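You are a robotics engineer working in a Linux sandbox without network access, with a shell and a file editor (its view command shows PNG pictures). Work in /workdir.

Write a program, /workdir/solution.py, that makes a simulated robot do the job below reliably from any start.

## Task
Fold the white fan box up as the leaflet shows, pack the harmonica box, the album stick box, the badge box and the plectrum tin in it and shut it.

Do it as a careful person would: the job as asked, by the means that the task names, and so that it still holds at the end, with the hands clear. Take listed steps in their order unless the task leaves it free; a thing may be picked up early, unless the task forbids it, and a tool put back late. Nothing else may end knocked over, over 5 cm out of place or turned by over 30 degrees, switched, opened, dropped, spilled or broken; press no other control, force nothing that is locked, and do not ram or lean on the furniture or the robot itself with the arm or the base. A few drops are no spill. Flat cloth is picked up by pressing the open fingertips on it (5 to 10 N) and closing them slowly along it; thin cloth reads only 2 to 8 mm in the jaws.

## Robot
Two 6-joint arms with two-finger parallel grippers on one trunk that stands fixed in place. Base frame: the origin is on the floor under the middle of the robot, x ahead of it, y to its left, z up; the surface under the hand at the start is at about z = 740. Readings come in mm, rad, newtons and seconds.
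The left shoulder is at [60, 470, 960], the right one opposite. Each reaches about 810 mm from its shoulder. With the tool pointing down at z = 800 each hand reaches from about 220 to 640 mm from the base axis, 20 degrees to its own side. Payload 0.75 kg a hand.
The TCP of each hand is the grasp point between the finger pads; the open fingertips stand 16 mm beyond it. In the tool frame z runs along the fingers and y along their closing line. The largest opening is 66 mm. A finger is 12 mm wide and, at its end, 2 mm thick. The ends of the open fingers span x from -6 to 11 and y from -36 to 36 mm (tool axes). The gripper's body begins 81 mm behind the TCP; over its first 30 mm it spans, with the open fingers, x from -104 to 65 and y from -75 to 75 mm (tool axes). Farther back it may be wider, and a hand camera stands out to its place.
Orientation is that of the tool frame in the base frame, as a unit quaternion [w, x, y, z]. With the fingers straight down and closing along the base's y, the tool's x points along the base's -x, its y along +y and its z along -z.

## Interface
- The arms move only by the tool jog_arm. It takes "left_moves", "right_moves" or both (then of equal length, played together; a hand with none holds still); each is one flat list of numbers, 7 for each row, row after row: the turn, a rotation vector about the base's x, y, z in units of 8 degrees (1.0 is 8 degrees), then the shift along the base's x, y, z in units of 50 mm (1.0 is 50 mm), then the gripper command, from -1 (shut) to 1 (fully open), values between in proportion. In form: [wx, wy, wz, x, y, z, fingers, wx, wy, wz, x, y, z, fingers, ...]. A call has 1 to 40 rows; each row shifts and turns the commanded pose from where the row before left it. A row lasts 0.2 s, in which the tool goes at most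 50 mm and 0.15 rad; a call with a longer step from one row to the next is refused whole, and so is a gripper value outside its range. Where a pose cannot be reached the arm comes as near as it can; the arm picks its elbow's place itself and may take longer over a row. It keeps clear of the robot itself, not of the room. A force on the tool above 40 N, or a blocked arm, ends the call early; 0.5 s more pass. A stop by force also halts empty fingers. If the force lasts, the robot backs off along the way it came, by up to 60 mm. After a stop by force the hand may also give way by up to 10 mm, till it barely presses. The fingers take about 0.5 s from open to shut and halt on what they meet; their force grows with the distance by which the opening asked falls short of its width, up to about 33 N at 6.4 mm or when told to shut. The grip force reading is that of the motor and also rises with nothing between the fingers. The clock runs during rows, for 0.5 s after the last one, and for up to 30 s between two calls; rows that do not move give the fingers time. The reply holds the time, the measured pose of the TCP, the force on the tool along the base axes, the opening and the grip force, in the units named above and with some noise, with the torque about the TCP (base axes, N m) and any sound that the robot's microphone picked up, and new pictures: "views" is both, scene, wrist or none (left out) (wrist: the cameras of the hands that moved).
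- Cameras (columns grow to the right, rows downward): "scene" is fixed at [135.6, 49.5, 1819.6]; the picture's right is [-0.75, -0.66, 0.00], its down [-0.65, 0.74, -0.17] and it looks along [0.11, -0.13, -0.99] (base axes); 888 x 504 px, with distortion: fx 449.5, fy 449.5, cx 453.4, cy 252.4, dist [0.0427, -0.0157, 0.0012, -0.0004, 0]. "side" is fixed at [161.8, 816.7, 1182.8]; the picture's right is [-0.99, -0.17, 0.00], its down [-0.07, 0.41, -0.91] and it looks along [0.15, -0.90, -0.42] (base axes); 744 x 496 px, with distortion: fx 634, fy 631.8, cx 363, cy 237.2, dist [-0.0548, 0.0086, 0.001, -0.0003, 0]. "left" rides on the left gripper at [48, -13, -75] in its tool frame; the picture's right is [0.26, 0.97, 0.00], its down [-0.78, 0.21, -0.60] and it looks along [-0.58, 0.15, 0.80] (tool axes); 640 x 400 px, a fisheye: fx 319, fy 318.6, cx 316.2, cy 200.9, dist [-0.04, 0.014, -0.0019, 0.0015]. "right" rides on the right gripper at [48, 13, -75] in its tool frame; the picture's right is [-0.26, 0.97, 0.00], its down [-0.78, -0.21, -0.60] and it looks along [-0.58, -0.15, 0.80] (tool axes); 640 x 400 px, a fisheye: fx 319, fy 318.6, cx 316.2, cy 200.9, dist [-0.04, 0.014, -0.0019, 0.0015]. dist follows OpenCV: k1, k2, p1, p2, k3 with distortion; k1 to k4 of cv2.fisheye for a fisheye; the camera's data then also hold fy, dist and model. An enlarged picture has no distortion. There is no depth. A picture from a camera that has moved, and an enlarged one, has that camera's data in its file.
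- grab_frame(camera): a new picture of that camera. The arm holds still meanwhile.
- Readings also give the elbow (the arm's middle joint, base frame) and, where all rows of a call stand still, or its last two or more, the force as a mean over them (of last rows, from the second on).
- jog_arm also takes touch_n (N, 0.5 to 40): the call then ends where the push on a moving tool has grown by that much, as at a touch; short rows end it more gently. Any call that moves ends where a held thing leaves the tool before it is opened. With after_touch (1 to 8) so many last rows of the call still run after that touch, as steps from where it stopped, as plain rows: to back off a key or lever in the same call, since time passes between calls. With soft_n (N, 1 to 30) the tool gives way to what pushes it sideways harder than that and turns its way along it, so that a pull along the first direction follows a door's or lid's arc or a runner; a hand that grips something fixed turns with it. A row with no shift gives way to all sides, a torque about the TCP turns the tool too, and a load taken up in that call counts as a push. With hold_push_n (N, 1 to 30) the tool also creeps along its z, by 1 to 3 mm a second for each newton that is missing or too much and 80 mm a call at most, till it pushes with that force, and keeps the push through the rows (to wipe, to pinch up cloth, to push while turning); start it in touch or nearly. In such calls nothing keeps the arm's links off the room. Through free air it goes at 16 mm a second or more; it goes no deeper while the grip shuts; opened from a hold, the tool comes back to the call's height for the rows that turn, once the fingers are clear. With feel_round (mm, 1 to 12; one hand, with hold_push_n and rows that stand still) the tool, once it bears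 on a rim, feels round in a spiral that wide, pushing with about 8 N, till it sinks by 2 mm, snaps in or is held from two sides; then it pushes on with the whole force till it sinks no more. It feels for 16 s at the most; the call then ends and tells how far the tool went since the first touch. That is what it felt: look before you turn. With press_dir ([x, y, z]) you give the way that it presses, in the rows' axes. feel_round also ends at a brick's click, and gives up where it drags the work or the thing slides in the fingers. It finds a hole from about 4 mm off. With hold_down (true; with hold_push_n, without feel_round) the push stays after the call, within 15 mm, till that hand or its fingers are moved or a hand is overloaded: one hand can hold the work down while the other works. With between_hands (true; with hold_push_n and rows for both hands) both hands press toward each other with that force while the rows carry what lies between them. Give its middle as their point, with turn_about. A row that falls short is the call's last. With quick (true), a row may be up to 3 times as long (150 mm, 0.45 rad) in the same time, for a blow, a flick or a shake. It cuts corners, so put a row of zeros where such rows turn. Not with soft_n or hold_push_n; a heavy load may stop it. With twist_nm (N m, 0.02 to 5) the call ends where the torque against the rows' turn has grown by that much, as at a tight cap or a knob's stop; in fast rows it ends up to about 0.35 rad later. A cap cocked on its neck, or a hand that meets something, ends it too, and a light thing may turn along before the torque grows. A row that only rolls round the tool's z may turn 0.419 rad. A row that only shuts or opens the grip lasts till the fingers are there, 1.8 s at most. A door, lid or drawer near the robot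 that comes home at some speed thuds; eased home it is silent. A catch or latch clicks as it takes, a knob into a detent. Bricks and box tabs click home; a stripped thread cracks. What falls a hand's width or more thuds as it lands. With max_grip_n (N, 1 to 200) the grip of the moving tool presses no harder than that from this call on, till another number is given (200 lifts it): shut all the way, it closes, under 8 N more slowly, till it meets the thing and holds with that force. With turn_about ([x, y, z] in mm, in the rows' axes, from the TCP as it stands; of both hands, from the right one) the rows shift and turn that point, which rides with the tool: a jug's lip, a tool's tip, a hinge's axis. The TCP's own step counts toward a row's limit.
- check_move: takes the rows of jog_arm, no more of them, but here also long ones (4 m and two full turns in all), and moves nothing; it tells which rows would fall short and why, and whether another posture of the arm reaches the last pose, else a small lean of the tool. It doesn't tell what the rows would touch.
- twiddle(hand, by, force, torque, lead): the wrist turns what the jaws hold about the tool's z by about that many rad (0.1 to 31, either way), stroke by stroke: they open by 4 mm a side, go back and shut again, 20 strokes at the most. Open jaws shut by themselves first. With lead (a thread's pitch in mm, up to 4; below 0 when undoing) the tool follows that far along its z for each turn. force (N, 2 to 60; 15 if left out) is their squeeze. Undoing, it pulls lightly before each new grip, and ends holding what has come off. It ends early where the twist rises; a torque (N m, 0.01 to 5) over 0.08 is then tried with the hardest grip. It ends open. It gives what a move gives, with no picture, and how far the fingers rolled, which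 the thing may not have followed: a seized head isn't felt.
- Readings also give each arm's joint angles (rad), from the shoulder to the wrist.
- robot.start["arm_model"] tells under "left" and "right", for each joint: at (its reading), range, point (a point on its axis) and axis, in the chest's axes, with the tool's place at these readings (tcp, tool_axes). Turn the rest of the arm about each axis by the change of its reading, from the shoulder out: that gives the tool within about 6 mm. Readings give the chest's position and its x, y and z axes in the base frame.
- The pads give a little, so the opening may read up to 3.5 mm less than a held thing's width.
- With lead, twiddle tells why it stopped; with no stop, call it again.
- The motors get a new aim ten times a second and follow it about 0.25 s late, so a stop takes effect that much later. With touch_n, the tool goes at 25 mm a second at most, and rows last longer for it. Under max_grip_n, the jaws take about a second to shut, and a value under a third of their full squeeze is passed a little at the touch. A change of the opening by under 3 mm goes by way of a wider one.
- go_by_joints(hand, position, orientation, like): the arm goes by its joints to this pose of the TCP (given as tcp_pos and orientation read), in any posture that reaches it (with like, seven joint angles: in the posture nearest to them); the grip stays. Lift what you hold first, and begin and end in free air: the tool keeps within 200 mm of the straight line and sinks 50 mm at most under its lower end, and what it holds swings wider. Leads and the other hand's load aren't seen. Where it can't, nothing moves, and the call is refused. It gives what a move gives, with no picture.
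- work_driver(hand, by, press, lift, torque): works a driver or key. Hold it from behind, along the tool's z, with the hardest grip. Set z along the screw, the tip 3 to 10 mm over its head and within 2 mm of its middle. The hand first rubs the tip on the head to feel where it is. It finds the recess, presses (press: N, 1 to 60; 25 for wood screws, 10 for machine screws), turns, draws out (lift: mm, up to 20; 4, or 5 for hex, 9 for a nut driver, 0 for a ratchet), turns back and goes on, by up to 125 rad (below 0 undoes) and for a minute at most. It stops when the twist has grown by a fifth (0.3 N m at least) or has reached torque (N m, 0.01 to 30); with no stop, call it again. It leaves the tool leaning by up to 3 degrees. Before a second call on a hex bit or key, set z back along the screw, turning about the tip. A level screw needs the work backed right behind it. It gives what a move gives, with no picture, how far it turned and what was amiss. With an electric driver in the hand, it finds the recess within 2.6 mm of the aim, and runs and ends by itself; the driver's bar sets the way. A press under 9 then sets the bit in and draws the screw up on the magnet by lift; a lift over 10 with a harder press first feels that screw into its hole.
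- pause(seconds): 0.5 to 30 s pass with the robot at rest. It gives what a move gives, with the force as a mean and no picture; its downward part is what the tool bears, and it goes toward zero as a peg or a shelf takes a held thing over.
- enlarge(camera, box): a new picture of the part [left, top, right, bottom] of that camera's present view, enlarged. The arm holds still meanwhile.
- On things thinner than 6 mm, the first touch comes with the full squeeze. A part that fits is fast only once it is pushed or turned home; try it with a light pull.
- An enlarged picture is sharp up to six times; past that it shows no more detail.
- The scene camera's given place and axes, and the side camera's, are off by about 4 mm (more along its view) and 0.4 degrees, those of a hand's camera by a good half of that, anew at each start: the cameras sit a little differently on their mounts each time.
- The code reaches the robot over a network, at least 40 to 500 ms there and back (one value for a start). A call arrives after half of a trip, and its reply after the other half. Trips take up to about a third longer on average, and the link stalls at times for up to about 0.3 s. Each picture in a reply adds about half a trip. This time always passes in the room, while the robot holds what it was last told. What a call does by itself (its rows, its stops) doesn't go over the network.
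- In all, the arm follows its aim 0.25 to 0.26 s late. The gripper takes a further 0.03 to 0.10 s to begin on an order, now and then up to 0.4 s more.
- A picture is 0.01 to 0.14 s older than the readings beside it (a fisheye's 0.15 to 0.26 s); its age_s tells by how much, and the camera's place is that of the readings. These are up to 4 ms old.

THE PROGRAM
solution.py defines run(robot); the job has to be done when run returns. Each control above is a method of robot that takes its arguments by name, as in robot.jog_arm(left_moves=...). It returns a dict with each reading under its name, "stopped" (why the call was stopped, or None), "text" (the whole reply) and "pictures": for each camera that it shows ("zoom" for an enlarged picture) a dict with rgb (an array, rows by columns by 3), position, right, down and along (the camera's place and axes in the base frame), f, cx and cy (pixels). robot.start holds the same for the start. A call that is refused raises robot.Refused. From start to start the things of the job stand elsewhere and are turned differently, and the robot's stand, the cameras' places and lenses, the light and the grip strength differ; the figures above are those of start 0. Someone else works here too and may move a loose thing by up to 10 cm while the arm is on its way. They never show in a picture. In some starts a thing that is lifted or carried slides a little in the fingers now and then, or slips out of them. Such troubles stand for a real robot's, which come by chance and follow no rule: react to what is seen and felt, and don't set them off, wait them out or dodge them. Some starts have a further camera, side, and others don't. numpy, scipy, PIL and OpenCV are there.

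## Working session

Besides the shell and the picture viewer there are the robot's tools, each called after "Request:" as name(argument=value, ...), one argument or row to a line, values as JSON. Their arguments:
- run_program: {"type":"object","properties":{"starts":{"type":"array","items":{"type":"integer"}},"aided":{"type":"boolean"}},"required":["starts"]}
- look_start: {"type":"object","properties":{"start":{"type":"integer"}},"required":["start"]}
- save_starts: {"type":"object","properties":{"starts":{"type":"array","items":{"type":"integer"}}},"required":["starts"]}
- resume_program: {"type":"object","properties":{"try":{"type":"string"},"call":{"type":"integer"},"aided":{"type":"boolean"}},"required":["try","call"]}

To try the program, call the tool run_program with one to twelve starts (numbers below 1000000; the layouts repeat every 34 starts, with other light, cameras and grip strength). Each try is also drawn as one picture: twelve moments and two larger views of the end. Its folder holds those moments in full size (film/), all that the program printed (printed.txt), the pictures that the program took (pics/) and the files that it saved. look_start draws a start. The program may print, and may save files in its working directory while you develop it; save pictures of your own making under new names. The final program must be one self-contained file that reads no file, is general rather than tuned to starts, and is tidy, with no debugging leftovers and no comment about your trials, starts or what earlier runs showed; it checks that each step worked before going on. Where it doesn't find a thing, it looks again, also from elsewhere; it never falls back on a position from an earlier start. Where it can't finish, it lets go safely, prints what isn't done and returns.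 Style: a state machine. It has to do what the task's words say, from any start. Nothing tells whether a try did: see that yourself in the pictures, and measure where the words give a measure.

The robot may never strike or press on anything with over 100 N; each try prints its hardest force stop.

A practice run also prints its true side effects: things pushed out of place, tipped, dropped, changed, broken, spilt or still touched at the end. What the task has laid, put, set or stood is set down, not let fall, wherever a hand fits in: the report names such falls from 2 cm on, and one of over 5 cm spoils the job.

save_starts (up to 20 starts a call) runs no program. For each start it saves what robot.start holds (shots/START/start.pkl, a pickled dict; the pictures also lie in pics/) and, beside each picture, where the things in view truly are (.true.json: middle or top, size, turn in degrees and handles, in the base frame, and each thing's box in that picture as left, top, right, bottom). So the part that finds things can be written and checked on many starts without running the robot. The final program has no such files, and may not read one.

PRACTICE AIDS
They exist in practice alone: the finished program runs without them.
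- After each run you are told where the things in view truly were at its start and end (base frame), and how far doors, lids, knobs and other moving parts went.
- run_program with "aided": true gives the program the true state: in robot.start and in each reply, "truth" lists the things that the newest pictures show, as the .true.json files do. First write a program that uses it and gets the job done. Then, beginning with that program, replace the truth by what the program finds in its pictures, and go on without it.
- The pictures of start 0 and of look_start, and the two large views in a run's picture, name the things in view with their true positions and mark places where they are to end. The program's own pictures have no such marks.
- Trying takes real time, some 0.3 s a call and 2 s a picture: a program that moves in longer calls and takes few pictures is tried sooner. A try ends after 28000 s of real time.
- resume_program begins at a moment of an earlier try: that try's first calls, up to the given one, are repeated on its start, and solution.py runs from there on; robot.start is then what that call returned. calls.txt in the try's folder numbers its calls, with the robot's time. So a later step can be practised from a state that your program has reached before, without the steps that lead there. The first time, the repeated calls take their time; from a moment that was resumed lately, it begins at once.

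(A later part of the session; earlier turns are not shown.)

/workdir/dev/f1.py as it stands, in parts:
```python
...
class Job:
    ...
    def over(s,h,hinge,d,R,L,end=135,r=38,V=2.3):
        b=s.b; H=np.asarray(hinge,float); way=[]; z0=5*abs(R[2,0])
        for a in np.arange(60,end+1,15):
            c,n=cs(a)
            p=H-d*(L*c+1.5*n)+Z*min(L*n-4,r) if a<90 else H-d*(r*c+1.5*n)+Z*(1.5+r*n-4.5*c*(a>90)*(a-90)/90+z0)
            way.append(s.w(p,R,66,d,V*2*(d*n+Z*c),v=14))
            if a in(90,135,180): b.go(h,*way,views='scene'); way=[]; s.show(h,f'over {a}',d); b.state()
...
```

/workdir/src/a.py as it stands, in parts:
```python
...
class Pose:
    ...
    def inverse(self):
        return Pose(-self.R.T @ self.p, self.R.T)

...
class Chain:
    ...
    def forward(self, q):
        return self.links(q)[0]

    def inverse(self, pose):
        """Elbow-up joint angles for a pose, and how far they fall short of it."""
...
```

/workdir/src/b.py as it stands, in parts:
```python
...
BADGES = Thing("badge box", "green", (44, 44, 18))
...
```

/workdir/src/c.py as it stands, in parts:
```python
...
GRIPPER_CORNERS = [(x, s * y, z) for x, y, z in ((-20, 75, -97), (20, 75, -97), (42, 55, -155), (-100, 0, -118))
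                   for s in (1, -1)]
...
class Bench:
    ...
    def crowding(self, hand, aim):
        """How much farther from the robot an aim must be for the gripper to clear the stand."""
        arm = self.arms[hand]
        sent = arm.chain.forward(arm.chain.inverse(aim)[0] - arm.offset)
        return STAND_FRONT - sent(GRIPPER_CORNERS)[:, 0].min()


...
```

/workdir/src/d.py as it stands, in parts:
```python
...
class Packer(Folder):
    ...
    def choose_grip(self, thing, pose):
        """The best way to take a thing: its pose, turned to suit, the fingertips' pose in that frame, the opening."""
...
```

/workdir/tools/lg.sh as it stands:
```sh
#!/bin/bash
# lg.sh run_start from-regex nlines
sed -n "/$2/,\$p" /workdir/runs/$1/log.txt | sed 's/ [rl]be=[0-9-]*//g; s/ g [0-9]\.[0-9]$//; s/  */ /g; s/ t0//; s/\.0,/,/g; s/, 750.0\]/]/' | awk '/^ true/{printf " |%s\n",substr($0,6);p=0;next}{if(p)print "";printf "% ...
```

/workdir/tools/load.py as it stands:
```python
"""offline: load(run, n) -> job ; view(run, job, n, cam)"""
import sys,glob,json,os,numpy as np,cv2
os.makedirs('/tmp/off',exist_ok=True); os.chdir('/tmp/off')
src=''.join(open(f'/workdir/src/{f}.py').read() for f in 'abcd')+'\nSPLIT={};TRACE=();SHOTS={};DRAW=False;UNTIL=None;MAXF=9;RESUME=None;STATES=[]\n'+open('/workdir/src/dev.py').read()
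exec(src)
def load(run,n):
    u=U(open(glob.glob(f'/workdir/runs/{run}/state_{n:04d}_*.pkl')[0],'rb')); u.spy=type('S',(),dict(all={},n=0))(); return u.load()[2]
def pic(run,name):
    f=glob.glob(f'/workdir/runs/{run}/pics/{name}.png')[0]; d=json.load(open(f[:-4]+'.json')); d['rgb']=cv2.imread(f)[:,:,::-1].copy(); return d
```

```bash
cd /workdir
grep -h HANDVIEW runs/077_start67/log.txt runs/077_start90/log.txt runs/077_start36/log.txt; grep -c "HANDVIEW.*None" runs/077_*/log.txt; grep -E 'badge|FAULT|===|STOP|draw_out' runs/077_start74/log.txt | cut -c1-190 | head -90
```

```text
HANDVIEW left harmonica box (104, 32, 22) [446.2 255.7 759.3]
HANDVIEW left album stick box (70, 30, 18) None
HANDVIEW left badge box (44, 44, 18) None
HANDVIEW left plectrum tin (49, 49, 18) [281.2 219.  758.4]
HANDVIEW box [-1.1 -0.6  0. ] [0. 0. 0.] 164 0.7922705314009661
HANDVIEW right harmonica box (104, 32, 22) None
HANDVIEW right album stick box (70, 30, 18) [ 546.4 -392.3  757.6]
HANDVIEW right badge box (44, 44, 18) [ 273.4 -382.7  757.9]
HANDVIEW right plectrum tin (49, 49, 18) [281.4 213.6 758.1]
HANDVIEW box [-1.3  0.5  0. ] [ 0.  0. -0.] 240 0.8080808080808081
HANDVIEW left harmonica box (104, 32, 22) [548.5 269.3 759.3]
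HANDVIEW left album stick box (70, 30, 18) None
HANDVIEW left badge box (44, 44, 18) None
HANDVIEW left plectrum tin (49, 49, 18) None
HANDVIEW box [-0.1  0.5  0. ] [ 0.  0. -0.] 195 0.874439461883408
HANDVIEW right harmonica box (104, 32, 22) None
HANDVIEW right album stick box (70, 30, 18) None
HANDVIEW right badge box (44, 44, 18) [ 333.1 -406.9  757.9]
HANDVIEW right plectrum tin (49, 49, 18) None
HANDVIEW box [-1.2  0.9  0. ] [0.  0.  0.1] 237 0.79
HANDVIEW left harmonica box (104, 32, 22) [496.9 243.4 759.7]
HANDVIEW left album stick box (70, 30, 18) None
HANDVIEW left badge box (44, 44, 18) None
HANDVIEW left plectrum tin (49, 49, 18) [366.2 169.1 758.5]
HANDVIEW box [-0.4 -0.6  0. ] [ 0.   0.  -0.1] 92 0.8598130841121495
HANDVIEW right harmonica box (104, 32, 22) None
HANDVIEW right album stick box (70, 30, 18) [ 591.  -451.7  757.7]
HANDVIEW right badge box (44, 44, 18) None
HANDVIEW right plectrum tin (49, 49, 18) [363.6 165.2 758.1]
HANDVIEW box [-0.5 -0.2  0. ] [0. 0. 0.] 192 0.735632183908046
runs/077_start36/log.txt:4
runs/077_start67/log.txt:3
runs/077_start69/log.txt:6
runs/077_start73/log.txt:4
runs/077_start74/log.txt:5
runs/077_start81/log.txt:5
runs/077_start86/log.txt:5
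runs/077_start88/log.txt:5
runs/077_start89/log.txt:6
runs/077_start90/log.txt:6
runs/077_start92/log.txt:6
runs/077_start93/log.txt:5
=== survey [0] 0s
=== calibrate [5] 4s
=== plan [41] 59s
HANDVIEW left badge box (44, 44, 18) None
HANDVIEW right badge box (44, 44, 18) [ 268.1 -246.5  757.9]
=== clear [49] 74s
   find badge box 18 [ 269.1 -245.9  757.9] yaw 161 tilt [-0.8  0.3] | true [264.0, -249.0, 758.0] 70.0 0
   find badge box 18 [ 269.1 -245.9  757.9] yaw 161 tilt [-0.8  0.3] | true [264.0, -249.0, 758.0] 70.0 0
   sight badge box 18 [ 269.1 -245.8  757.5] yaw 161 tilt [ 0. -0.] | true [264.0, -249.0, 758.0] 70.0 0
FAULT the badge box is not squarely between the fingers
=== clear [89] 125s
   find badge box 44 [ 219.3 -307.7  771. ] yaw 156 tilt [1.2 2.9] | true [215.0, -327.0, 758.0] 64.0 0
=== sides [94] 125s
=== front_ears [130] 188s
=== back_ears [139] 213s
=== front [152] 246s
=== roll [172] 290s
  STOP stopped in row 3 (right hand): the held thing left the tool; the commanded pose is now the measured one []
=== lock [194] 347s
=== tuck [200] 358s
=== wings [211] 393s
=== back [255] 469s
=== pack [275] 528s
   find badge box 18 [ 220.3 -323.5  758. ] yaw 64 tilt [0.2 0.1] | true [215.0, -327.0, 758.0] 64.0 0
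=== pack [298] 560s
   find badge box 18 [ 220.3 -323.6  758. ] yaw 64 tilt [0.1 0.1] | true [215.0, -327.0, 758.0] 64.0 0
=== pack [321] 589s
   find badge box 18 [ 220.3 -323.6  758. ] yaw 64 tilt [0.1 0.1] | true [215.0, -327.0, 758.0] 64.0 0
   find badge box 18 [ 220.3 -323.6  758. ] yaw 64 tilt [0.1 0.1] | true [215.0, -327.0, 758.0] 64.0 0
   sight badge box 18 [ 221.4 -324.   757.2] yaw 154 tilt [0.1 0. ] | true [215.0, -327.0, 758.0] 64.0 0
  STOP None ["right hand out of reach, approached as far as the arm can: row 4 (row 4: the arm would meet the robot's body; short by 7.0 mm and 0.0 rad)"]
FAULT a hand fell short of its aim
=== pack [338] 609s
   find badge box 18 [ 220.3 -323.6  758. ] yaw 64 tilt [0.1 0.1] | true [215.0, -327.0, 758.0] 64.0 0
   find badge box 18 [ 220.3 -323.6  758. ] yaw 64 tilt [0.1 0.1] | true [215.0, -327.0, 758.0] 64.0 0
   sight badge box 18 [ 221.9 -323.8  757.2] yaw 155 tilt [-2.4 -9.6] | true [215.0, -327.0, 758.0] 64.0 0
  STOP None ["right hand out of reach, approached as far as the arm can: row 2 (row 2: the arm would meet the robot's body; short by 7.0 mm and 0.0 rad)"]
FAULT a hand fell short of its aim
=== pack [355] 629s
   find badge box 18 [ 220.3 -323.6  758. ] yaw 64 tilt [0.2 0.1] | true [215.0, -327.0, 758.0] 64.0 0
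   find badge box 18 [ 220.3 -323.6  758. ] yaw 64 tilt [0.1 0.1] | true [215.0, -327.0, 758.0] 64.0 0
   sight badge box 18 [ 221.1 -324.   757.2] yaw 64 tilt [0.1 0. ] | true [215.0, -327.0, 758.0] 64.0 0
  STOP None ["right hand out of reach, approached as far as the arm can: row 3 (row 3: the arm would meet the robot's body; short by 4.0 mm and 0.0 rad)"]
FAULT the fingers do not get round the badge box
=== pack [372] 648s
   find badge box 18 [ 220.3 -323.6  758. ] yaw 64 tilt [0.1 0.1] | true [215.0, -327.0, 758.0] 64.0 0
   find badge box 18 [ 220.3 -323.6  758. ] yaw 64 tilt [0.1 0.1] | true [215.0, -327.0, 758.0] 64.0 0
   sight badge box 18 [ 221.4 -323.9  757. ] yaw 154 tilt [0.1 0.1] | true [215.0, -327.0, 758.0] 64.0 0
  STOP None ["right hand out of reach, approached as far as the arm can: row 3 (row 3: the arm would meet the robot's body; short by 5.0 mm and 0.0 rad)"]
FAULT the fingers do not get round the badge box
=== pack [389] 668s
   find badge box 18 [ 220.3 -323.6  758. ] yaw 64 tilt [0.1 0.1] | true [215.0, -327.0, 758.0] 64.0 0
   find badge box 18 [ 220.3 -323.6  758. ] yaw 64 tilt [0.1 0.1] | true [215.0, -327.0, 758.0] 64.0 0
   sight badge box 18 [ 221.1 -323.9  756.9] yaw 154 tilt [0.1 0. ] | true [215.0, -327.0, 758.0] 64.0 0
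  STOP None ["right hand out of reach, approached as far as the arm can: row 3 (row 3: the arm would meet the robot's body; short by 5.0 mm and 0.0 rad)"]
FAULT the fingers do not get round the badge box
=== pack [406] 687s
   find badge box 18 [ 220.3 -323.6  758. ] yaw 64 tilt [0.2 0.1] | true [215.0, -327.0, 758.0] 64.0 0
   find badge box 18 [ 220.3 -323.6  758. ] yaw 64 tilt [0.1 0.1] | true [215.0, -327.0, 758.0] 64.0 0
   sight badge box 18 [ 220.9 -324.3  757.2] yaw 64 tilt [0.1 0. ] | true [215.0, -327.0, 758.0] 64.0 0
  STOP None ["right hand out of reach, approached as far as the arm can: row 3 (row 3: the arm would meet the robot's body; short by 5.0 mm and 0.0 rad)"]
FAULT the fingers do not get round the badge box
=== pack [423] 706s
   find badge box 18 [ 220.3 -323.6  758. ] yaw 64 tilt [0.1 0.1] | true [215.0, -327.0, 758.0] 64.0 0
   find badge box 18 [ 220.3 -323.6  758. ] yaw 64 tilt [0.1 0.1] | true [215.0, -327.0, 758.0] 64.0 0
   sight badge box 18 [ 221.  -324.1  757.2] yaw 64 tilt [0. 0.] | true [215.0, -327.0, 758.0] 64.0 0
  STOP None ["right hand out of reach, approached as far as the arm can: row 3 (row 3: the arm would meet the robot's body; short by 7.0 mm and 0.0 rad)"]
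FAULT a hand fell short of its aim
=== pack [440] 726s
   find badge box 18 [ 220.3 -323.6  758. ] yaw 64 tilt [0.1 0.1] | true [215.0, -327.0, 758.0] 64.0 0
   find badge box 18 [ 220.3 -323.6  758. ] yaw 64 tilt [0.1 0.1] | true [215.0, -327.0, 758.0] 64.0 0
   sight badge box 18 [ 221.3 -324.   757. ] yaw 64 tilt [0.  0.1] | true [215.0, -327.0, 758.0] 64.0 0
  STOP None ["right hand out of reach, approached as far as the arm can: row 3 (row 3: the arm would meet the robot's body; short by 5.0 mm and 0.0 rad)"]
FAULT the fingers do not get round the badge box
=== pack [457] 745s
   find badge box 18 [ 220.3 -323.6  758. ] yaw 64 tilt [0.1 0.1] | true [215.0, -327.0, 758.0] 64.0 0
   find badge box 18 [ 220.3 -323.6  758. ] yaw 64 tilt [0.1 0.1] | true [215.0, -327.0, 758.0] 64.0 0
   sight badge box 18 [ 221.1 -324.1  757.4] yaw 64 tilt [0.1 0. ] | true [215.0, -327.0, 758.0] 64.0 0
  STOP None ["right hand out of reach, approached as far as the arm can: row 3 (row 3: the arm would meet the robot's body; short by 5.0 mm and 0.0 rad)"]
FAULT the fingers do not get round the badge box
=== pack [474] 765s
   find badge box 18 [ 220.3 -323.6  758. ] yaw 64 tilt [0.2 0.1] | true [215.0, -327.0, 758.0] 64.0 0
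   find badge box 18 [ 220.3 -323.6  758. ] yaw 64 tilt [0.1 0.1] | true [215.0, -327.0, 758.0] 64.0 0
   sight badge box 18 [ 221.1 -324.1  757.1] yaw 64 tilt [0. 0.] | true [215.0, -327.0, 758.0] 64.0 0
  STOP None ["right hand out of reach, approached as far as the arm can: row 3 (row 3: the arm would meet the robot's body; short by 5.0 mm and 0.0 rad)"]
FAULT the fingers do not get round the badge box
```

```bash
cd /workdir; tools/lg.sh 077_start74 '=== pack \[321' 22 170; cat > /tmp/o1.py <<'E'
exec(open('/workdir/tools/load.py').read())
J=load('077_start74',338); JOB=J
th=BADGES; th.size=(44,44,18)
pose=J.lying[th]; print(pose.p)
turned,grip,op=J.choose_grip(th,pose); over=turned@grip
print(over.p, over.R, op, J.crowding('right',over))
arm=J.arms['right']; print(np.degrees(arm.offset))
sent=arm.chain.forward(arm.chain.inverse(over)[0]-arm.offset); print(sent.p, sent.R)
print(sent(GRIPPER_CORNERS)); print(sent([(0,51,-60),(0,-51,-60),(26,44,-119),(26,-44,-119),(-84,0,-112),(0,33,0),(0,-33,0)]))
E
python3 /tmp/o1.py
```

```text
=== pack [321] 589s
[322] look [391.8 -77.8] -0.1 265/0.76 265/0.76 cpu 0.2 | [388, -81] -1.0 llw=90 lfe=90 ls=89 lf=50 wt=85 fw=90 iw=94
 find harmonica box 22 [396.9 -33.8 760. ] yaw 0 tilt [0.4 0.1] | true [392, -38, 763.0] 180.0 0
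 find album stick box 18 [387.5 -91.9 757.9] yaw 90 tilt [-2.1 -0. ] | true [383, -96, 761.0] 89.0 0
 find badge box 18 [ 220.3 -323.6 758. ] yaw 64 tilt [0.1 0.1] | true [215, -327, 758.0] 64.0 0
 find plectrum tin 18 [258.5 392.1 758.3] yaw 90 tilt [-2.1 -4.3] | true [258, 391, 758.0] 39.0 0
 find badge box 18 [ 220.3 -323.6 758. ] yaw 64 tilt [0.1 0.1] | true [215, -327, 758.0] 64.0 0
[328] 597s pick:1434 r [-193.1 -297.2 111.4] err [-1.5 -0.2 -0.9] F [1.1 0.8 1.3] w 64.6
[330] 598s pick:1436 r [-170.7 -244.7 87.5] err [1.8 0.5 0.3] F [-2. -1.4 0.9] w 64.6
 sight badge box 18 [ 221.4 -324. 757.2] yaw 154 tilt [0.1 0. ] | true [215, -327, 758.0] 64.0 0
[332] 600s pick:1449 r [-166.1 -247.8 34.8] err [-0.2 0.7 1.1] F [1.1 0.7 0.7] w 64.6
 STOP None ["right hand out of reach, approached as far as the arm can: row 4 (row 4: the arm would meet the robot's body; short by 7.0 mm and 0.0 rad)"]
[333] 602s pick:1450 r [-168.6 -246.7 15.5] err [0. 0. 0.] F [ 0.8 -0.3 1.5] w 64.6
FAULT a hand fell short of its aim
[334] 603s retire:895 l [-314.4 308.9 210.4] err [-1.8 1.8 -0.6] F [-0.6 -0.2 0.4] w 39.5
[336] 605s back_off:1649 r [-167.6 -247.3 40.9] err [ 1.5 -0.4 0.6] F [-0.6 -0.4 -1.9] w 64.6
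[337] 607s retire:895 r [-169.6 -247.6 167.7] err [-0.5 -0.6 -2.3] F [ 0.1 0.7 -1.8] w 64.6
=== pack [338] 609s
[339] look [391.8 -77.8] -0.1 267/0.77 267/0.77 cpu 0.2 | [388, -81] -1.0 llw=90 lfe=90 ls=89 lf=50 wt=85 fw=90 iw=94
 find harmonica box 22 [396.9 -33.8 760. ] yaw 0 tilt [0.4 0.1] | true [392, -38, 763.0] 180.0 0
 find album stick box 18 [387.5 -91.9 757.9] yaw 90 tilt [-2.1 -0. ] | true [383, -96, 761.0] 89.0 0
 find badge box 18 [ 220.3 -323.6 758. ] yaw 64 tilt [0.1 0.1] | true [215, -327, 758.0] 64.0 0
[ 221.4 -324.   757.2]
[ 220.  -323.4  755.3] [[-0.9  0.4 -0.2]
 [ 0.4  0.9  0.1]
 [ 0.2 -0.  -1. ]] 66.0 5.367494933741
[ 0.8  0.3 -0.4 -0.8 -1.9 -1.3]
[ 212.7 -327.1  757.4] [[-0.9  0.5 -0.2]
 [ 0.5  0.9  0.1]
 [ 0.2 -0.  -1. ]]
[[ 286.8 -279.2  844.9]
 [ 215.7 -411.2  848.7]
 [ 252.7 -260.5  854.4]
 [ 181.6 -392.6  858.3]
 [ 237.3 -273.2  916.4]
 [ 185.2 -370.   919.3]
 [ 324.1 -384.4  848.1]
 [ 324.1 -384.4  848.1]]
[[ 250.2 -287.6  814.3]
 [ 201.9 -377.4  817. ]
 [ 237.8 -287.   878. ]
 [ 196.1 -364.5  880.2]
 [ 309.1 -376.4  846.1]
 [ 228.4 -298.   756.5]
 [ 197.1 -356.1  758.2]]
```

```bash
cd /workdir; grep -E 'FAULT|===|STOP|heard' runs/077_start36/log.txt | cut -c1-150 | sed -n '1,60p'
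```

```text
=== survey [0] 0s
=== calibrate [5] 5s
=== plan [41] 61s
=== clear [49] 76s
=== sides [75] 110s
=== front_ears [125] 199s
=== back_ears [132] 221s
=== front [145] 255s
=== roll [165] 299s
  STOP stopped in row 14 (left hand): the held thing left the tool; the commanded pose is now the measured one []
  STOP stopped in row 3 (right hand): the held thing left the tool; the commanded pose is now the measured one []
  STOP stopped (right hand): the held thing left the tool; the commanded pose is now the measured one []
  STOP stopped in row 3 (right hand): the held thing left the tool; the commanded pose is now the measured one []
FAULT the front wall has sprung open again
=== clear [194] 365s
=== roll [199] 365s
  STOP stopped in row 6 (right hand): the held thing left the tool; the commanded pose is now the measured one []
FAULT the inner wall does not close on the front wall
=== clear [228] 442s
=== roll [233] 442s
  STOP stopped in row 5 (right hand): the held thing left the tool; the commanded pose is now the measured one []
FAULT the inner wall does not close on the front wall
=== clear [264] 522s
=== roll [286] 552s
  STOP stopped in row 5 (right hand): the force on the tool passed its limit at 40 N (the readings are from after the stop); the commanded pose is now
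FAULT stopped in row 5 (right hand): the force on the tool passed its limit at 40 N (the readings are from after the stop); the commanded pose is now 
=== clear [309] 608s
=== roll [331] 638s
  STOP stopped in row 5 (right hand): the force on the tool passed its limit at 40 N (the readings are from after the stop); the commanded pose is now
FAULT stopped in row 5 (right hand): the force on the tool passed its limit at 40 N (the readings are from after the stop); the commanded pose is now 
=== clear [354] 695s
=== roll [359] 695s
  STOP stopped in row 8 (right hand): the held thing left the tool; the commanded pose is now the measured one []
  STOP stopped (right hand): the held thing left the tool; the commanded pose is now the measured one []
FAULT the inner wall does not close on the front wall
=== clear [390] 776s
=== roll [395] 776s
  STOP stopped in row 8 (right hand): the held thing left the tool; the commanded pose is now the measured one []
   heard: click, click
=== lock [419] 842s
=== tuck [425] 854s
=== wings [436] 894s
=== back [482] 977s
=== pack [502] 1032s
=== pack [525] 1063s
=== pack [548] 1094s
=== pack [571] 1123s
=== pack [608] 1177s
=== shut [613] 1177s
```

```bash
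cd /workdir; tools/lg.sh 077_start36 '=== roll \[165' 110 150
```

```text
=== roll [165] 299s
[166] 305s roll_front:1099 r [ 4.1 -165.1 55.4] err [-1.9 0.4 0.4] F [1.1 0.8 1.3] w 43.0
[167] 309s roll_front:1100 r [ 8.8 -48.3 49.9] err [2.8 2.7 3.4] F [-3.2 -2.4 2.7] w 53.2
[168] 314s clamp_side:1083 l [111.5 29.2 22.7] err [2.5 1.2 2.5] F [ 0.5 -0.3 0.7] w 55.9
 STOP stopped in row 14 (left hand): the held thing left the tool; the commanded pose is now the measured one []
[171] 320s clamp_side:1085 l [94.5 31.8 10. ] err [2.8 3.8 1.9] F [ 2.4 -0.8 8.2] w 15.1
[172] 323s unclamp_side:1089 l [103.6 27.2 89.6] err [-0.4 -0.8 -3.4] F [ 1.3 0.2 -2.1] w 61.8
[173] 328s clamp_side:1083 l [-110.8 26.4 18.7] err [-1.8 -1.6 -1.6] F [ 0.5 -1.9 0. ] w 55.5
[174] 331s clamp_side:1085 l [-95. 28.7 9.7] err [-3.3 0.7 1.6] F [-4.3 5.2 14.6] w 14.2
[175] look [403.3 -91.7] 1.0 s-=85 s+=85 fe+=88 fe-=84 be+=48 be-=49 front=91 top=59 inner=-0 152/0.76 152/0.77 cpu 0.4 | [405, -91, 751.0] 2.0 wt=71 
[176] 334s roll_front:1107 l [-90.6 23.3 9.7] err [-2.9 0.5 1.6] F [-3.6 3.9 14. ] w 14.2
[176] 334s roll_front:1107 r [ 10. -54.4 23.4] err [4. 1.1 0.4] F [-0.4 -1.8 4.8] w 36.8
 STOP stopped in row 3 (right hand): the held thing left the tool; the commanded pose is now the measured one []
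REFUSED go_by_joints it found no way there; nothing moved
 STOP stopped (right hand): the held thing left the tool; the commanded pose is now the measured one []
 STOP stopped in row 3 (right hand): the held thing left the tool; the commanded pose is now the measured one []
REFUSED go_by_joints it found no way there; nothing moved
[181] 340s roll_front:1111 r [ 6.2 -56.8 4.7] err [ 0.2 1.7 -0.3] F [-2.4 -1.3 2.9] w 31.5
[182] 343s pinch_foot:1141 r [ 4.6 -64.5 4.5] err [-1.4 4. -0.5] F [ 1.4 2.5 -0.7] w 13.2 g 15.0
[183] 347s seat_tabs:1149 r [ 2.6 -68.2 12.5] err [-3.4 -0.7 -5.5] F [ 2.8 3.3 16.6] w 10.0 g 10.7
[184] 351s unclamp_side:1089 l [-101.4 22.2 106.9] err [ 2.6 -5.8 13.9] F [-0.1 -0.1 -2.2] w 64.4
[185] 352s retire:895 l [-101.8 23.1 142.7] err [ 2.1 -4.9 12.7] F [-0.2 0. -1.5] w 64.4
[187] 358s free_front:1170 r [ 3.2 -66.5 89.8] err [-2.8 1. -0.2] F [ 0.8 -0.5 -1.6] w 60.1
[188] 359s retire:895 r [ 3.9 -65.7 129.4] err [-2.1 1.8 -0.6] F [-0.2 0.3 -2.1] w 60.1
[190] look [406.2 -97.5] 0.8 s-=76 s+=75 fe+=78 fe-=78 be+=48 be-=46 front=59 top=52 inner=32 192/0.51 186/0.50 226/0.75 234/0.77 cpu 0.7 | [406, -97,
FAULT the front wall has sprung open again
[191] 362s retire:895 l [-322. 333.8 210.2] err [-0.2 2. -0.8] F [ 0.5 -1.3 -0.4] w 64.4
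[193] 364s retire:895 r [-328.4 -129.5 210.7] err [-0.5 -1.4 -0.3] F [ 0.2 1.6 -1.1] w 60.1
=== clear [194] 365s
[195] look [406.1 -97.5] 0.7 s-=76 s+=75 fe+=78 fe-=78 be+=48 be-=46 front=59 top=52 inner=32 223/0.58 192/0.51 234/0.76 234/0.76 cpu 0.7 | [406, -97,
 find harmonica box 22 [496.8 242.9 759.8] yaw 3 tilt [ 1.4 -0.2] | true [495, 246, 760.0] 3.0 0
 find album stick box 18 [ 589.9 -450.4 757.9] yaw 8 tilt [0.9 0.5] | true [593, -449, 758.0] -171.0 0
 find badge box 18 [ 379.8 -465.1 758. ] yaw 117 tilt [0.5 0.2] | true [382, -465, 758.0] 117.0 0
 find plectrum tin 18 [621.4 210.7 758.3] yaw 45 tilt [-3.3 -4.4] | true [621, 216, 758.0] -56.0 0
=== roll [199] 365s
[200] look [406.1 -97.6] 0.8 s-=76 s+=75 fe+=78 fe-=78 be+=48 be-=46 front=59 top=53 inner=34 236/0.76 236/0.76 cpu 0.4 | [406, -97, 751.0] 1.0 lfe=82
[201] 373s hold:938 l [-1.1 36. 13.9] err [-1.1 1. -1.8] F [-2.6 1.8 1.9] w 30.3
[202] 375s hold:939 l [ 0.4 35.4 8.8] err [0.4 0.4 2.1] F [ 3.9 -5.8 24.4] w 30.4
[203] look [406.2 -97.7] 0.8 s-=76 s+=75 fe+=78 fe-=78 be+=48 be-=46 front=59 top=52 inner=35 189/0.79 189/0.79 cpu 0.4 | [407, -97] 1.0 ls=76 rs=76 i
[204] 380s roll_front:1099 r [ 5. -163.4 55.3] err [-1. 2.1 0.3] F [0.3 0.2 1.2] w 42.9
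[205] 384s roll_front:1100 r [ 11. -52.9 48.7] err [ 5. -1.9 2.2] F [ 0. -2.2 -0.1] w 54.2
[206] 388s clamp_side:1083 l [108.7 28.4 20.7] err [-0.3 0.4 0.4] F [-3.7 4.2 1.5] w 56.3
[207] 392s clamp_side:1085 l [93.5 29.5 10.2] err [1.8 1.5 2.2] F [ 5.8 -5.3 7.3] w 15.5
[208] 396s unclamp_side:1089 l [103.6 26.6 91.9] err [-0.3 -1.4 -1.1] F [-0.7 0.5 -1.8] w 61.9
[209] 400s clamp_side:1083 l [-109.2 27.9 19.2] err [-0.1 -0.1 -1.1] F [-0.2 -1. 1.2] w 56.2
[210] 403s clamp_side:1085 l [-94.4 28.4 9.8] err [-2.6 0.4 1.8] F [-3.9 5. 13.9] w 15.5
[211] look [403.7 -89.6] 1.7 s-=88 s+=80 fe+=88 fe-=88 be+=48 be-=46 front=74 top=69 inner=8 127/0.76 122/0.69 cpu 0.4 | [403, -89, 751.0] 2.0 t1 iw=5
[212] 406s roll_front:1107 l [-91.3 21.5 9.9] err [-2.3 0.3 1.9] F [-3.7 4.2 14.2] w 15.0
[212] 406s roll_front:1107 r [ 10.1 -56.3 27.2] err [ 4.1 -0.8 4.2] F [ 0.2 -0.7 5.5] w 36.2
 STOP stopped in row 6 (right hand): the held thing left the tool; the commanded pose is now the measured one []
REFUSED go_by_joints it found no way there; nothing moved
[215] 410s roll_front:1111 r [ 4.2 -58.5 2.9] err [-1.8 0. -2.1] F [-3.1 -2. 2.6] w 31.2
[216] 413s pinch_foot:1141 r [ 4.8 -68.7 3.4] err [-1.2 -0.2 -1.6] F [ 2. 2.5 -0.7] w 26.1 g 20.0
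[217] 416s pinch_foot:1141 r [ 4.8 -67.3 4.2] err [-1.2 1.2 -0.8] F [ 3. 4. -1.] w 26.7 g 19.1
[218] 419s pinch_foot:1141 r [ 5.3 -67.5 3.8] err [-0.7 1. -1.2] F [3.7 4.8 0.5] w 27.1 g 19.7
[219] 422s pinch_foot:1141 r [ 5.3 -69.5 3.8] err [-0.7 -1. -1.2] F [ 2.8 4.1 -1.1] w 27.1 g 19.4
[220] 427s back_out:1127 r [ 5.4 -91.1 77. ] err [-0.6 -1.1 -0.5] F [ 1.4 1. -2. ] w 60.2
[221] 431s unclamp_side:1089 l [-103.7 21.5 106. ] err [ 0.2 -6.5 13. ] F [ 0.6 0.4 -1.2] w 61.7
[222] 432s retire:895 l [-102.8 22.6 142.6] err [ 1.1 -5.4 12.6] F [ 0.1 0.5 -2.1] w 61.7
FAULT the inner wall does not close on the front wall
[224] 436s retire:895 l [-313.9 329.9 211.2] err [0.2 1. 0.2] F [ 1.5 -2.1 0.3] w 61.7
[226] 438s back_off:1649 r [ 3.5 -113.1 93.1] err [ 0.4 -2.5 -1.2] F [ 2.4 0.7 -2.6] w 66.0
[227] 440s retire:895 r [ 3. -113.3 168.3] err [-0.1 -2.7 -1.7] F [ 0.3 0.1 -1.2] w 66.0
=== clear [228] 442s
[229] look [410.7 -85.3] 3.7 s-=77 s+=76 fe+=78 fe-=78 be+=48 be-=46 front=59 top=53 inner=32 157/0.41 196/0.51 237/0.75 237/0.75 cpu 0.7 | [411, -84]
 find harmonica box 22 [496.8 242.9 759.8] yaw 3 tilt [ 1.4 -0.2] | true [495, 246, 760.0] 3.0 0
 find album stick box 18 [ 589.9 -450.4 757.9] yaw 8 tilt [0.8 0.6] | true [593, -449, 758.0] -171.0 0
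 find badge box 18 [ 379.8 -465.1 758. ] yaw 117 tilt [0.6 0.2] | true [382, -465, 758.0] 117.0 0
 find plectrum tin 18 [621.4 210.8 758.3] yaw -0 tilt [-3.4 -4.3] | true [621, 216, 758.0] -56.0 0
=== roll [233] 442s
[234] look [410.9 -85.2] 3.7 s-=76 s+=76 fe+=78 fe-=78 be+=48 be-=46 front=59 top=54 inner=34 236/0.76 236/0.76 cpu 0.4 | [411, -84] 4.0 lfe=82 ls=77 
[235] 450s hold:938 l [-0.1 36.9 13.8] err [-0.1 1.9 -1.9] F [-2.6 2.3 1.2] w 29.9
[236] 452s hold:939 l [ 2.1 34.7 8.9] err [ 2.1 -0.3 2.2] F [ 3.9 -4.5 23.4] w 29.9
[237] look [411.3 -86.1] 3.8 s-=76 s+=76 fe+=78 fe-=78 be+=48 be-=46 front=59 top=53 inner=36 187/0.76 187/0.77 cpu 0.4 | [411, -85] 4.0 rs=77 ls=77 i
[238] 454s bring:962 l [-0.6 21.7 8.8] err [-0.2 1. 2.1] F [ 3.6 -5.6 25.2] w 29.9
[239] look [408.7 -99.8] 1.3 s-=75 s+=75 fe+=78 fe-=78 be+=48 be-=46 front=58 top=52 inner=36 189/0.74 187/0.76 cpu 0.4 | [409, -99] 2.0 rs=76 ls=76 i
[240] 460s roll_front:1099 r [ 4.2 -164.5 54.5] err [-1.8 1. -0.5] F [ 0.1 -1.1 0.3] w 42.9
[241] 464s roll_front:1100 r [ 12.4 -53.4 50.2] err [ 6.4 -2.4 3.7] F [ 0.2 -1.7 0.6] w 53.4
[242] 469s clamp_side:1083 l [108. 25.9 21.4] err [-1.1 -2.1 1.2] F [-4.1 3.5 1. ] w 56.4
[243] 472s clamp_side:1085 l [92.2 28.5 10.3] err [0.5 0.5 2.2] F [ 6. -5.9 7.5] w 15.4
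[244] 476s unclamp_side:1089 l [102.8 29.5 91.9] err [-1.1 1.5 -1.2] F [-0.9 1.9 -1.2] w 61.7
[245] 480s clamp_side:1083 l [-111.2 28. 19.5] err [-2.1 -0. -0.8] F [-0.1 1.8 1.3] w 55.9
[246] 483s clamp_side:1085 l [-94.5 27.4 9.5] err [-2.8 -0.6 1.4] F [-5.2 6.1 15.5] w 14.6
[247] look [406. -90.9] 1.9 s-=94 s+=79 fe+=88 fe-=88 be+=48 be-=46 front=75 top=68 inner=7 148/0.81 124/0.71 cpu 0.4 | [406, -90, 751.0] 2.0 t1 iw=52
[248] 486s roll_front:1107 l [-91.4 18.9 9.6] err [-2.4 -0.9 1.5] F [-4.6 5.7 15.4] w 14.1
[248] 486s roll_front:1107 r [ 12.1 -55.6 25.9] err [ 6.1 -0.1 2.9] F [-0.9 -1.8 6.2] w 37.6
 STOP stopped in row 5 (right hand): the held thing left the tool; the commanded pose is now the measured one []
REFUSED go_by_joints it found no way there; nothing moved
[251] 490s roll_front:1111 r [ 5.4 -58.4 3.2] err [-0.6 0.1 -1.8] F [-2.3 -1.1 2.1] w 31.3
[252] 493s pinch_foot:1141 r [ 4.3 -64.6 4. ] err [-1.7 3.9 -1. ] F [ 1.6 4.4 -0.8] w 25.6 g 19.4
[253] 496s pinch_foot:1141 r [ 6.8 -64.7 5.1] err [0.8 3.8 0.1] F [ 2.8 2.7 -1.2] w 26.7 g 18.9
[254] 500s pinch_foot:1141 r [ 6.3 -65.6 4.5] err [ 0.3 2.9 -0.5] F [ 3.4 5.7 -1.3] w 26.6 g 20.0
[255] 503s pinch_foot:1141 r [ 7.5 -67.2 3.8] err [ 1.5 1.3 -1.2] F [ 2.4 4.5 -1.3] w 26.8 g 19.6
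[256] 508s back_out:1127 r [ 8.4 -89.8 77. ] err [ 2.4 0.2 -0.5] F [ 2.2 1.4 -1.9] w 59.8
[257] 511s unclamp_side:1089 l [-98. 22.8 104.5] err [ 6. -5.2 11.4] F [-0.8 -0.3 -1.9] w 62.3
[258] 513s retire:895 l [-98. 22.5 141.2] err [ 6. -5.5 11.2] F [-0.1 -0.5 -3. ] w 62.3
FAULT the inner wall does not close on the front wall
[260] 516s retire:895 l [-315.2 332.5 210.6] err [ 0.1 1.1 -0.4] F [ 0.2 -1.8 0.8] w 62.3
[262] 518s back_off:1649 r [ 9.1 -110.3 93.4] err [ 2.5 -1.2 -0.7] F [ 2.9 1. -2.2] w 65.8
[263] 520s retire:895 r [ 8.8 -110.5 168.9] err [ 2.2 -1.4 -1.1] F [ 0.1 0.3 -2.1] w 65.8
=== clear [264] 522s
[265] look [412.7 -81.3] 3.8 s-=76 s+=76 fe+=78 fe-=78 be+=48 be-=46 front=59 top=52 inner=32 155/0.41 187/0.49 235/0.75 226/0.73 cpu 0.6 | [413, -80]
 find harmonica box 22 [496.8 242.9 759.8] yaw 3 tilt [ 1.4 -0.2] | true [495, 246, 760.0] 3.0 0
 find album stick box 18 [ 589.9 -450.4 757.9] yaw 8 tilt [0.9 0.4] | true [593, -449, 758.0] -171.0 0
 find badge box 18 [ 379.8 -465. 758. ] yaw 117 tilt [0.6 0.2] | true [382, -465, 758.0] 117.0 0
 find plectrum tin 18 [621.4 210.8 758.3] yaw -0 tilt [-3.4 -4.3] | true [621, 216, 758.0] -56.0 0
 find harmonica box 22 [496.8 242.9 759.8] yaw 3 tilt [ 1.4 -0.2] | true [495, 246, 760.0] 3.0 0
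[271] 529s pick:1434 l [ 47.4 372. 110.9] err [ 0.6 -1. -2.4] F [0. 0.9 1.3] w 65.0
[273] 531s pick:1436 l [ 56.6 317.8 90.4] err [-0.5 -0.2 2.3] F [-2.2 2.1 0. ] w 65.0
 sight harmonica box 22 [497.8 244.5 759.2] yaw 3 tilt [0.5 0.3] | true [495, 246, 760.0] 3.0 0
```

```bash
cd /workdir; sed -n '212,222p' runs/077_start36/calls.txt | cut -c1-330; grep -c REFUSED runs/077_*/log.txt; grep -c "left the tool" runs/077_*/log.txt;  tools/lg.sh 077_start36 '=== roll \[286' 200 135 | grep -vE ' find | sight|pick|carry|put|let_go|retire|load|choose' | head -90
```

```text
212 405.9 s jog_arm
213 407.6 s jog_arm
214 408.6 s go_by_joints
215 409.9 s jog_arm
216 412.7 s jog_arm
217 416.0 s jog_arm
218 419.3 s jog_arm
219 422.5 s jog_arm
220 427.3 s jog_arm
221 431.0 s jog_arm
222 432.4 s jog_arm
runs/077_start36/log.txt:6
runs/077_start67/log.txt:0
runs/077_start69/log.txt:0
runs/077_start73/log.txt:0
runs/077_start74/log.txt:0
runs/077_start81/log.txt:0
runs/077_start86/log.txt:0
runs/077_start88/log.txt:0
runs/077_start89/log.txt:1
runs/077_start90/log.txt:0
runs/077_start92/log.txt:0
runs/077_start93/log.txt:0
runs/077_start36/log.txt:9
runs/077_start67/log.txt:0
runs/077_start69/log.txt:0
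runs/077_start73/log.txt:0
runs/077_start74/log.txt:1
runs/077_start81/log.txt:1
runs/077_start86/log.txt:1
runs/077_start88/log.txt:3
runs/077_start89/log.txt:1
runs/077_start90/log.txt:3
runs/077_start92/log.txt:1
runs/077_start93/log.txt:2
=== roll [286] 552s
[287] look [412.8 -81.4] 3.8 s-=76 s+=76 fe+=78 fe-=78 be+=48 be-=46 front=59 top=53 inner=34 235/0.75 235/0.76 cpu 0.4 | [413, -80] 4.
[288] 558s hold:938 l [-1.3 37.5 13.7] err [-1.3 2.5 -2. ] F [-1.9 2.8 2. ] w 30.4
[289] 560s hold:939 l [ 1.4 34.1 8.7] err [ 1.4 -0.9 2.1] F [ 5.3 -4.4 28.4] w 30.5
[290] look [413.2 -81.9] 3.9 s-=76 s+=76 fe+=78 fe-=78 be+=48 be-=46 front=59 top=53 inner=35 191/0.77 191/0.78 cpu 0.4 | [413, -81] 4.
[291] 563s bring:962 l [-0.8 16.4 9. ] err [2.8 0.6 2.4] F [ 0.5 -2.3 26. ] w 30.5
[292] look [411.3 -99.9] 1.0 s-=75 s+=75 fe+=78 fe-=78 be+=48 be-=46 front=58 top=53 inner=36 190/0.75 190/0.78 cpu 0.4 | [412, -99] 1.
[293] 566s bring:962 l [-1.6 35.1 8.7] err [ 1.4 -1.9 2. ] F [ 4.2 -5.1 27.2] w 30.5
[294] look [409.3 -99.4] 0.7 s-=75 s+=75 fe+=78 fe-=78 be+=48 be-=46 front=58 top=52 inner=37 194/0.78 195/0.76 cpu 0.4 | [410, -99] 1.
[295] 572s roll_front:1099 r [ 2.5 -165.9 54. ] err [-3.5 -0.4 -1. ] F [-1. 0. 1.3] w 42.5
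[296] 576s roll_front:1100 r [ 8.9 -42.3 66.6] err [ 2.9 8.7 20.1] F [-9. -6.5 16.2] w 52.1
[297] 580s clamp_side:1083 l [109.5 26.1 20.6] err [ 0.5 -1.9 0.4] F [-5.5 4.7 1. ] w 55.8
[298] 583s clamp_side:1085 l [98.1 32.7 10.3] err [6.3 4.7 2.3] F [ 5.6 -3.6 6.3] w 16.6
[299] 587s unclamp_side:1089 l [103.5 30. 90. ] err [-0.4 2. -3. ] F [-0.3 0.4 -2.7] w 62.3
[300] 591s clamp_side:1083 l [-110.3 28.2 20.5] err [-1.3 0.2 0.3] F [0.1 0.8 1.4] w 56.1
[301] 594s clamp_side:1085 l [-92.6 28.8 10.2] err [-0.9 0.8 2.1] F [-2. 1.1 13.6] w 15.8
[302] look [411. -90.7] 3.8 s-=92 s+=79 fe+=88 fe-=88 be+=48 be-=46 front=92 top=70 inner=8 125/0.69 123/0.69 cpu 0.4 | [411, -90] 4.0 
 STOP stopped in row 5 (right hand): the force on the tool passed its limit at 40 N (the readings are from after the stop); the command
[303] 597s roll_front:1107 l [-90.7 25.9 10.3] err [0. 0. 0.] F [-1. 0.2 2.1] w 15.4
[303] 597s roll_front:1107 r [ 13.9 -47.4 60.7] err [0. 0. 0.] F [ 0.5 -0.5 2. ] w 41.8
FAULT stopped in row 5 (right hand): the force on the tool passed its limit at 40 N (the readings are from after the stop); the command
[304] 599s back_off:1649 l [-85.1 33.3 43.7] err [-0.5 -6.8 13.8] F [ 2.3 -3.8 -1.9] w 29.7
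[307] 605s back_off:1649 r [ 19.1 -54.9 92.9] err [5.1 2.6 8.1] F [ 3.1 1.5 -2.3] w 56.7
=== clear [309] 608s
[310] look [413.9 -62.3] 6.0 s-=68 s+=68 fe+=78 fe-=78 be+=48 be-=47 front=59 top=50 inner=31 89/0.22 158/0.41 95/0.30 241/0.74 cpu 0.6
=== roll [331] 638s
[332] look [413.4 -62.4] 6.6 s-=68 s+=67 fe+=78 fe-=78 be+=48 be-=47 front=59 top=50 inner=32 244/0.74 244/0.74 cpu 0.3 | [413, -61] 7.
[333] 644s hold:938 l [ 0.2 36.1 18.1] err [0.2 1.1 2.4] F [-2.7 2. 1.3] w 30.7
[334] 646s hold:939 l [ 2.5 35.1 8.9] err [2.5 0.1 2.2] F [ 1.4 -2.4 25.4] w 30.8
[335] look [414. -63.4] 6.6 s-=68 s+=67 fe+=78 fe-=78 be+=49 be-=47 front=59 top=50 inner=33 204/0.79 201/0.75 cpu 0.4 | [414, -63] 7.0
[336] 649s bring:962 l [1.1 1.2 8.9] err [5.2 2.2 2.2] F [ 1.3 -1.4 27.9] w 30.7
[337] look [413.9 -98.5] 1.3 s-=67 s+=67 fe+=78 fe-=78 be+=48 be-=27 front=56 top=50 inner=35 198/0.78 199/0.78 cpu 0.4 | [414, -98] 2.
[338] 652s bring:962 l [-2.4 36.1 8.9] err [ 3.8 -1.1 2.2] F [ 1.6 -1.8 28.5] w 31.0
[339] look [410. -98.7] 0.8 s-=67 s+=67 fe+=78 fe-=78 be+=48 be-=22 front=56 top=50 inner=36 199/0.78 199/0.78 cpu 0.4 | [410, -98] 1.0
[340] 657s roll_front:1099 r [ 2.7 -165.5 53.1] err [-3.3 0. -1.9] F [0.3 0.7 1.9] w 43.6
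[341] 661s roll_front:1100 r [ 9.9 -40.9 66.5] err [ 3.9 10.1 20. ] F [-7.4 -3.9 14.4] w 52.5
[342] 665s clamp_side:1083 l [106.2 26.1 15.9] err [-2.9 -1.9 -4.4] F [-5.6 4.5 0.7] w 56.5
[343] 669s clamp_side:1085 l [97.2 31.7 10.6] err [5.4 3.7 2.5] F [ 6. -3.9 5.8] w 17.0
[344] 673s unclamp_side:1089 l [103.3 30. 90.6] err [-0.7 2. -2.5] F [ 0.8 -0.3 -2. ] w 61.8
[345] 677s clamp_side:1083 l [-108.4 27.1 21.1] err [ 0.6 -0.9 0.8] F [ 1.7 -0.4 0.8] w 55.8
[346] 681s clamp_side:1085 l [-92.3 27.7 9.7] err [-0.6 -0.3 1.7] F [-2.5 4.5 16.5] w 14.6
[347] look [411.8 -92.8] 3.1 s-=90 s+=78 fe+=88 fe-=88 be+=48 be-=22 front=100 top=72 inner=9 148/0.74 165/0.67 cpu 0.4 | [411, -92] 3.
 STOP stopped in row 5 (right hand): the force on the tool passed its limit at 40 N (the readings are from after the stop); the command
[348] 683s roll_front:1107 l [-92.8 25.7 10.2] err [0. 0. 0.] F [-1.5 2.2 3.7] w 16.4
[348] 683s roll_front:1107 r [ 14.6 -48.8 60.6] err [0. 0. 0.] F [ 0.7 -2.5 5.9] w 42.0
FAULT stopped in row 5 (right hand): the force on the tool passed its limit at 40 N (the readings are from after the stop); the command
[349] 685s back_off:1649 l [-85.2 34.1 41.3] err [ 1.5 -5.8 11.4] F [ 2.8 -4. -2.1] w 30.5
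[352] 692s back_off:1649 r [ 18.6 -56.1 93.4] err [4.7 1.8 9.6] F [ 3.4 2.5 -1.2] w 55.9
=== clear [354] 695s
[355] look [414.1 -71.8] 4.0 s-=68 s+=67 fe+=78 fe-=78 be+=48 be-=22 front=59 top=50 inner=30 58/0.21 159/0.43 229/0.72 229/0.72 cpu 0.
=== roll [359] 695s
[360] look [414.2 -71.8] 4.0 s-=68 s+=67 fe+=78 fe-=78 be+=48 be-=22 front=59 top=50 inner=32 230/0.72 230/0.72 cpu 0.4 | [414, -71] 4.
[361] 703s hold:938 l [ 1.2 38.1 13.8] err [ 1.2 3.1 -1.9] F [-1.1 1.4 1.4] w 30.5
[362] 704s hold:939 l [ 2.9 35.5 9.1] err [2.9 0.5 2.4] F [ 3.8 -2.8 24.2] w 30.5
[363] look [414.4 -72.7] 4.0 s-=68 s+=67 fe+=78 fe-=78 be+=49 be-=21 front=59 top=49 inner=33 200/0.73 199/0.73 cpu 0.4 | [415, -72] 4.
[364] 708s bring:962 l [-2.1 11. 8.9] err [1.5 2.6 2.2] F [ 1.1 -0.8 26.5] w 30.5
[365] look [409.6 -98.4] 0.2 s-=67 s+=67 fe+=78 fe-=78 be+=49 be-=22 front=57 top=50 inner=35 194/0.77 194/0.77 cpu 0.4 | [410, -98] 0.
[366] 713s roll_front:1099 r [ 3.6 -166.7 55.2] err [-2.4 -1.2 0.2] F [-0.8 0. 1.2] w 42.8
[367] 717s roll_front:1100 r [ 11.5 -51.3 50.5] err [ 5.5 -0.3 4. ] F [ 0.4 -0.3 1.7] w 53.8
[368] 722s clamp_side:1083 l [108.9 25.1 20.8] err [-0.1 -2.9 0.6] F [-2.2 1.5 1.1] w 56.3
[369] 725s clamp_side:1085 l [91.3 29.1 10.2] err [-0.4 1.1 2.1] F [ 6.5 -6.6 6.8] w 15.7
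[370] 729s unclamp_side:1089 l [103.6 29.2 90.7] err [-0.3 1.2 -2.3] F [-0.3 0.3 -2.2] w 62.0
[371] 733s clamp_side:1083 l [-111.1 29.6 21.1] err [-2.1 1.6 0.8] F [ 1.5 -0.9 1.3] w 56.1
[372] 736s clamp_side:1085 l [-94.5 29.6 9.9] err [-2.7 1.6 1.9] F [-4. 6.7 16. ] w 15.4
[373] look [407.5 -90.3] 1.3 s-=80 s+=81 fe+=88 fe-=87 be+=48 be-=22 front=91 top=70 inner=8 125/0.61 128/0.67 cpu 0.3 | [406, -90, 752
[374] 739s roll_front:1107 l [-91.8 22.7 9.5] err [-2.6 1.1 1.5] F [-3.7 3.3 13.4] w 15.5
[374] 739s roll_front:1107 r [ 4.5 -52.9 21.4] err [-1.5 2.6 -1.6] F [-0.2 -1.2 2.2] w 43.0 g 20.1
 STOP stopped in row 8 (right hand): the held thing left the tool; the commanded pose is now the measured one []
REFUSED go_by_joints it found no way there; nothing moved
 STOP stopped (right hand): the held thing left the tool; the commanded pose is now the measured one []
[377] 744s roll_front:1111 r [ 5.2 -59.7 2.5] err [-0.8 -1.2 -2.5] F [2.6 1.7 1.3] w 32.4
[378] 746s pinch_foot:1141 r [ 3.6 -70.7 5.3] err [-2.4 -2.2 0.3] F [ 1.7 3.7 -4.6] w 24.9 g 20.4
[379] 750s pinch_foot:1141 r [ 6.2 -72. 6.3] err [ 0.2 -3.5 1.3] F [ 2.1 2.9 -0.3] w 24.9 g 18.8
[380] 754s pinch_foot:1141 r [ 5.9 -70.7 6. ] err [-0.1 -2.2 1. ] F [ 3.8 5. -1.6] w 24.7 g 18.0
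[381] 757s pinch_foot:1141 r [ 6.3 -73.2 6.2] err [ 0.3 -4.7 1.2] F [ 3.4 3.5 -3.7] w 25.6 g 18.5
[382] 762s back_out:1127 r [ 8.6 -95.4 80.5] err [ 2.6 -5.4 3. ] F [ 2.5 0.9 -1.3] w 60.8
[383] 765s unclamp_side:1089 l [-99.5 21.8 106.1] err [ 4.4 -6.2 13. ] F [-0.3 0.2 -3. ] w 64.6
FAULT the inner wall does not close on the front wall
[388] 772s back_off:1649 r [ 9.2 -120.6 101.3] err [ 2.6 -5.8 3.8] F [ 2.5 0.4 -1.5] w 65.9
=== clear [390] 776s
[391] look [413.2 -87.9] 3.0 s-=77 s+=76 fe+=78 fe-=78 be+=49 be-=10 front=59 top=53 inner=33 174/0.52 158/0.49 199/0.66 227/0.76 cpu 0
=== roll [395] 776s
[396] look [413.4 -87.9] 3.0 s-=77 s+=77 fe+=78 fe-=78 be+=48 be-=10 front=59 top=54 inner=35 225/0.76 225/0.76 cpu 0.4 | [414, -87, 75
[397] 784s hold:938 l [ 3.5 37.4 15. ] err [ 3.5 2.4 -0.7] F [-1.4 1.7 1.9] w 29.9
[398] 785s hold:939 l [ 2.7 36.9 8.8] err [2.7 1.9 2.2] F [ 3.3 -4.3 25.1] w 29.9
[399] look [413.3 -88.2] 3.1 s-=77 s+=77 fe+=78 fe-=78 be+=48 be-=10 front=59 top=54 inner=36 190/0.76 190/0.76 cpu 0.4 | [413, -87] 3.
[400] 791s roll_front:1099 r [ 2.2 -167.9 53. ] err [-3.8 -2.4 -2. ] F [ 0. -0.1 0.7] w 42.9
[401] 796s roll_front:1100 r [ 13. -50.6 49.4] err [7. 0.4 2.9] F [ 0.2 -1.9 -0.1] w 54.5
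[402] 800s clamp_side:1083 l [104.5 27.2 19.3] err [-4.5 -0.8 -0.9] F [-3.5 5. 0.7] w 56.0
[403] 803s clamp_side:1085 l [92.7 27.9 10.3] err [ 0.9 -0.1 2.2] F [ 5.3 -4.3 7.7] w 14.8
```

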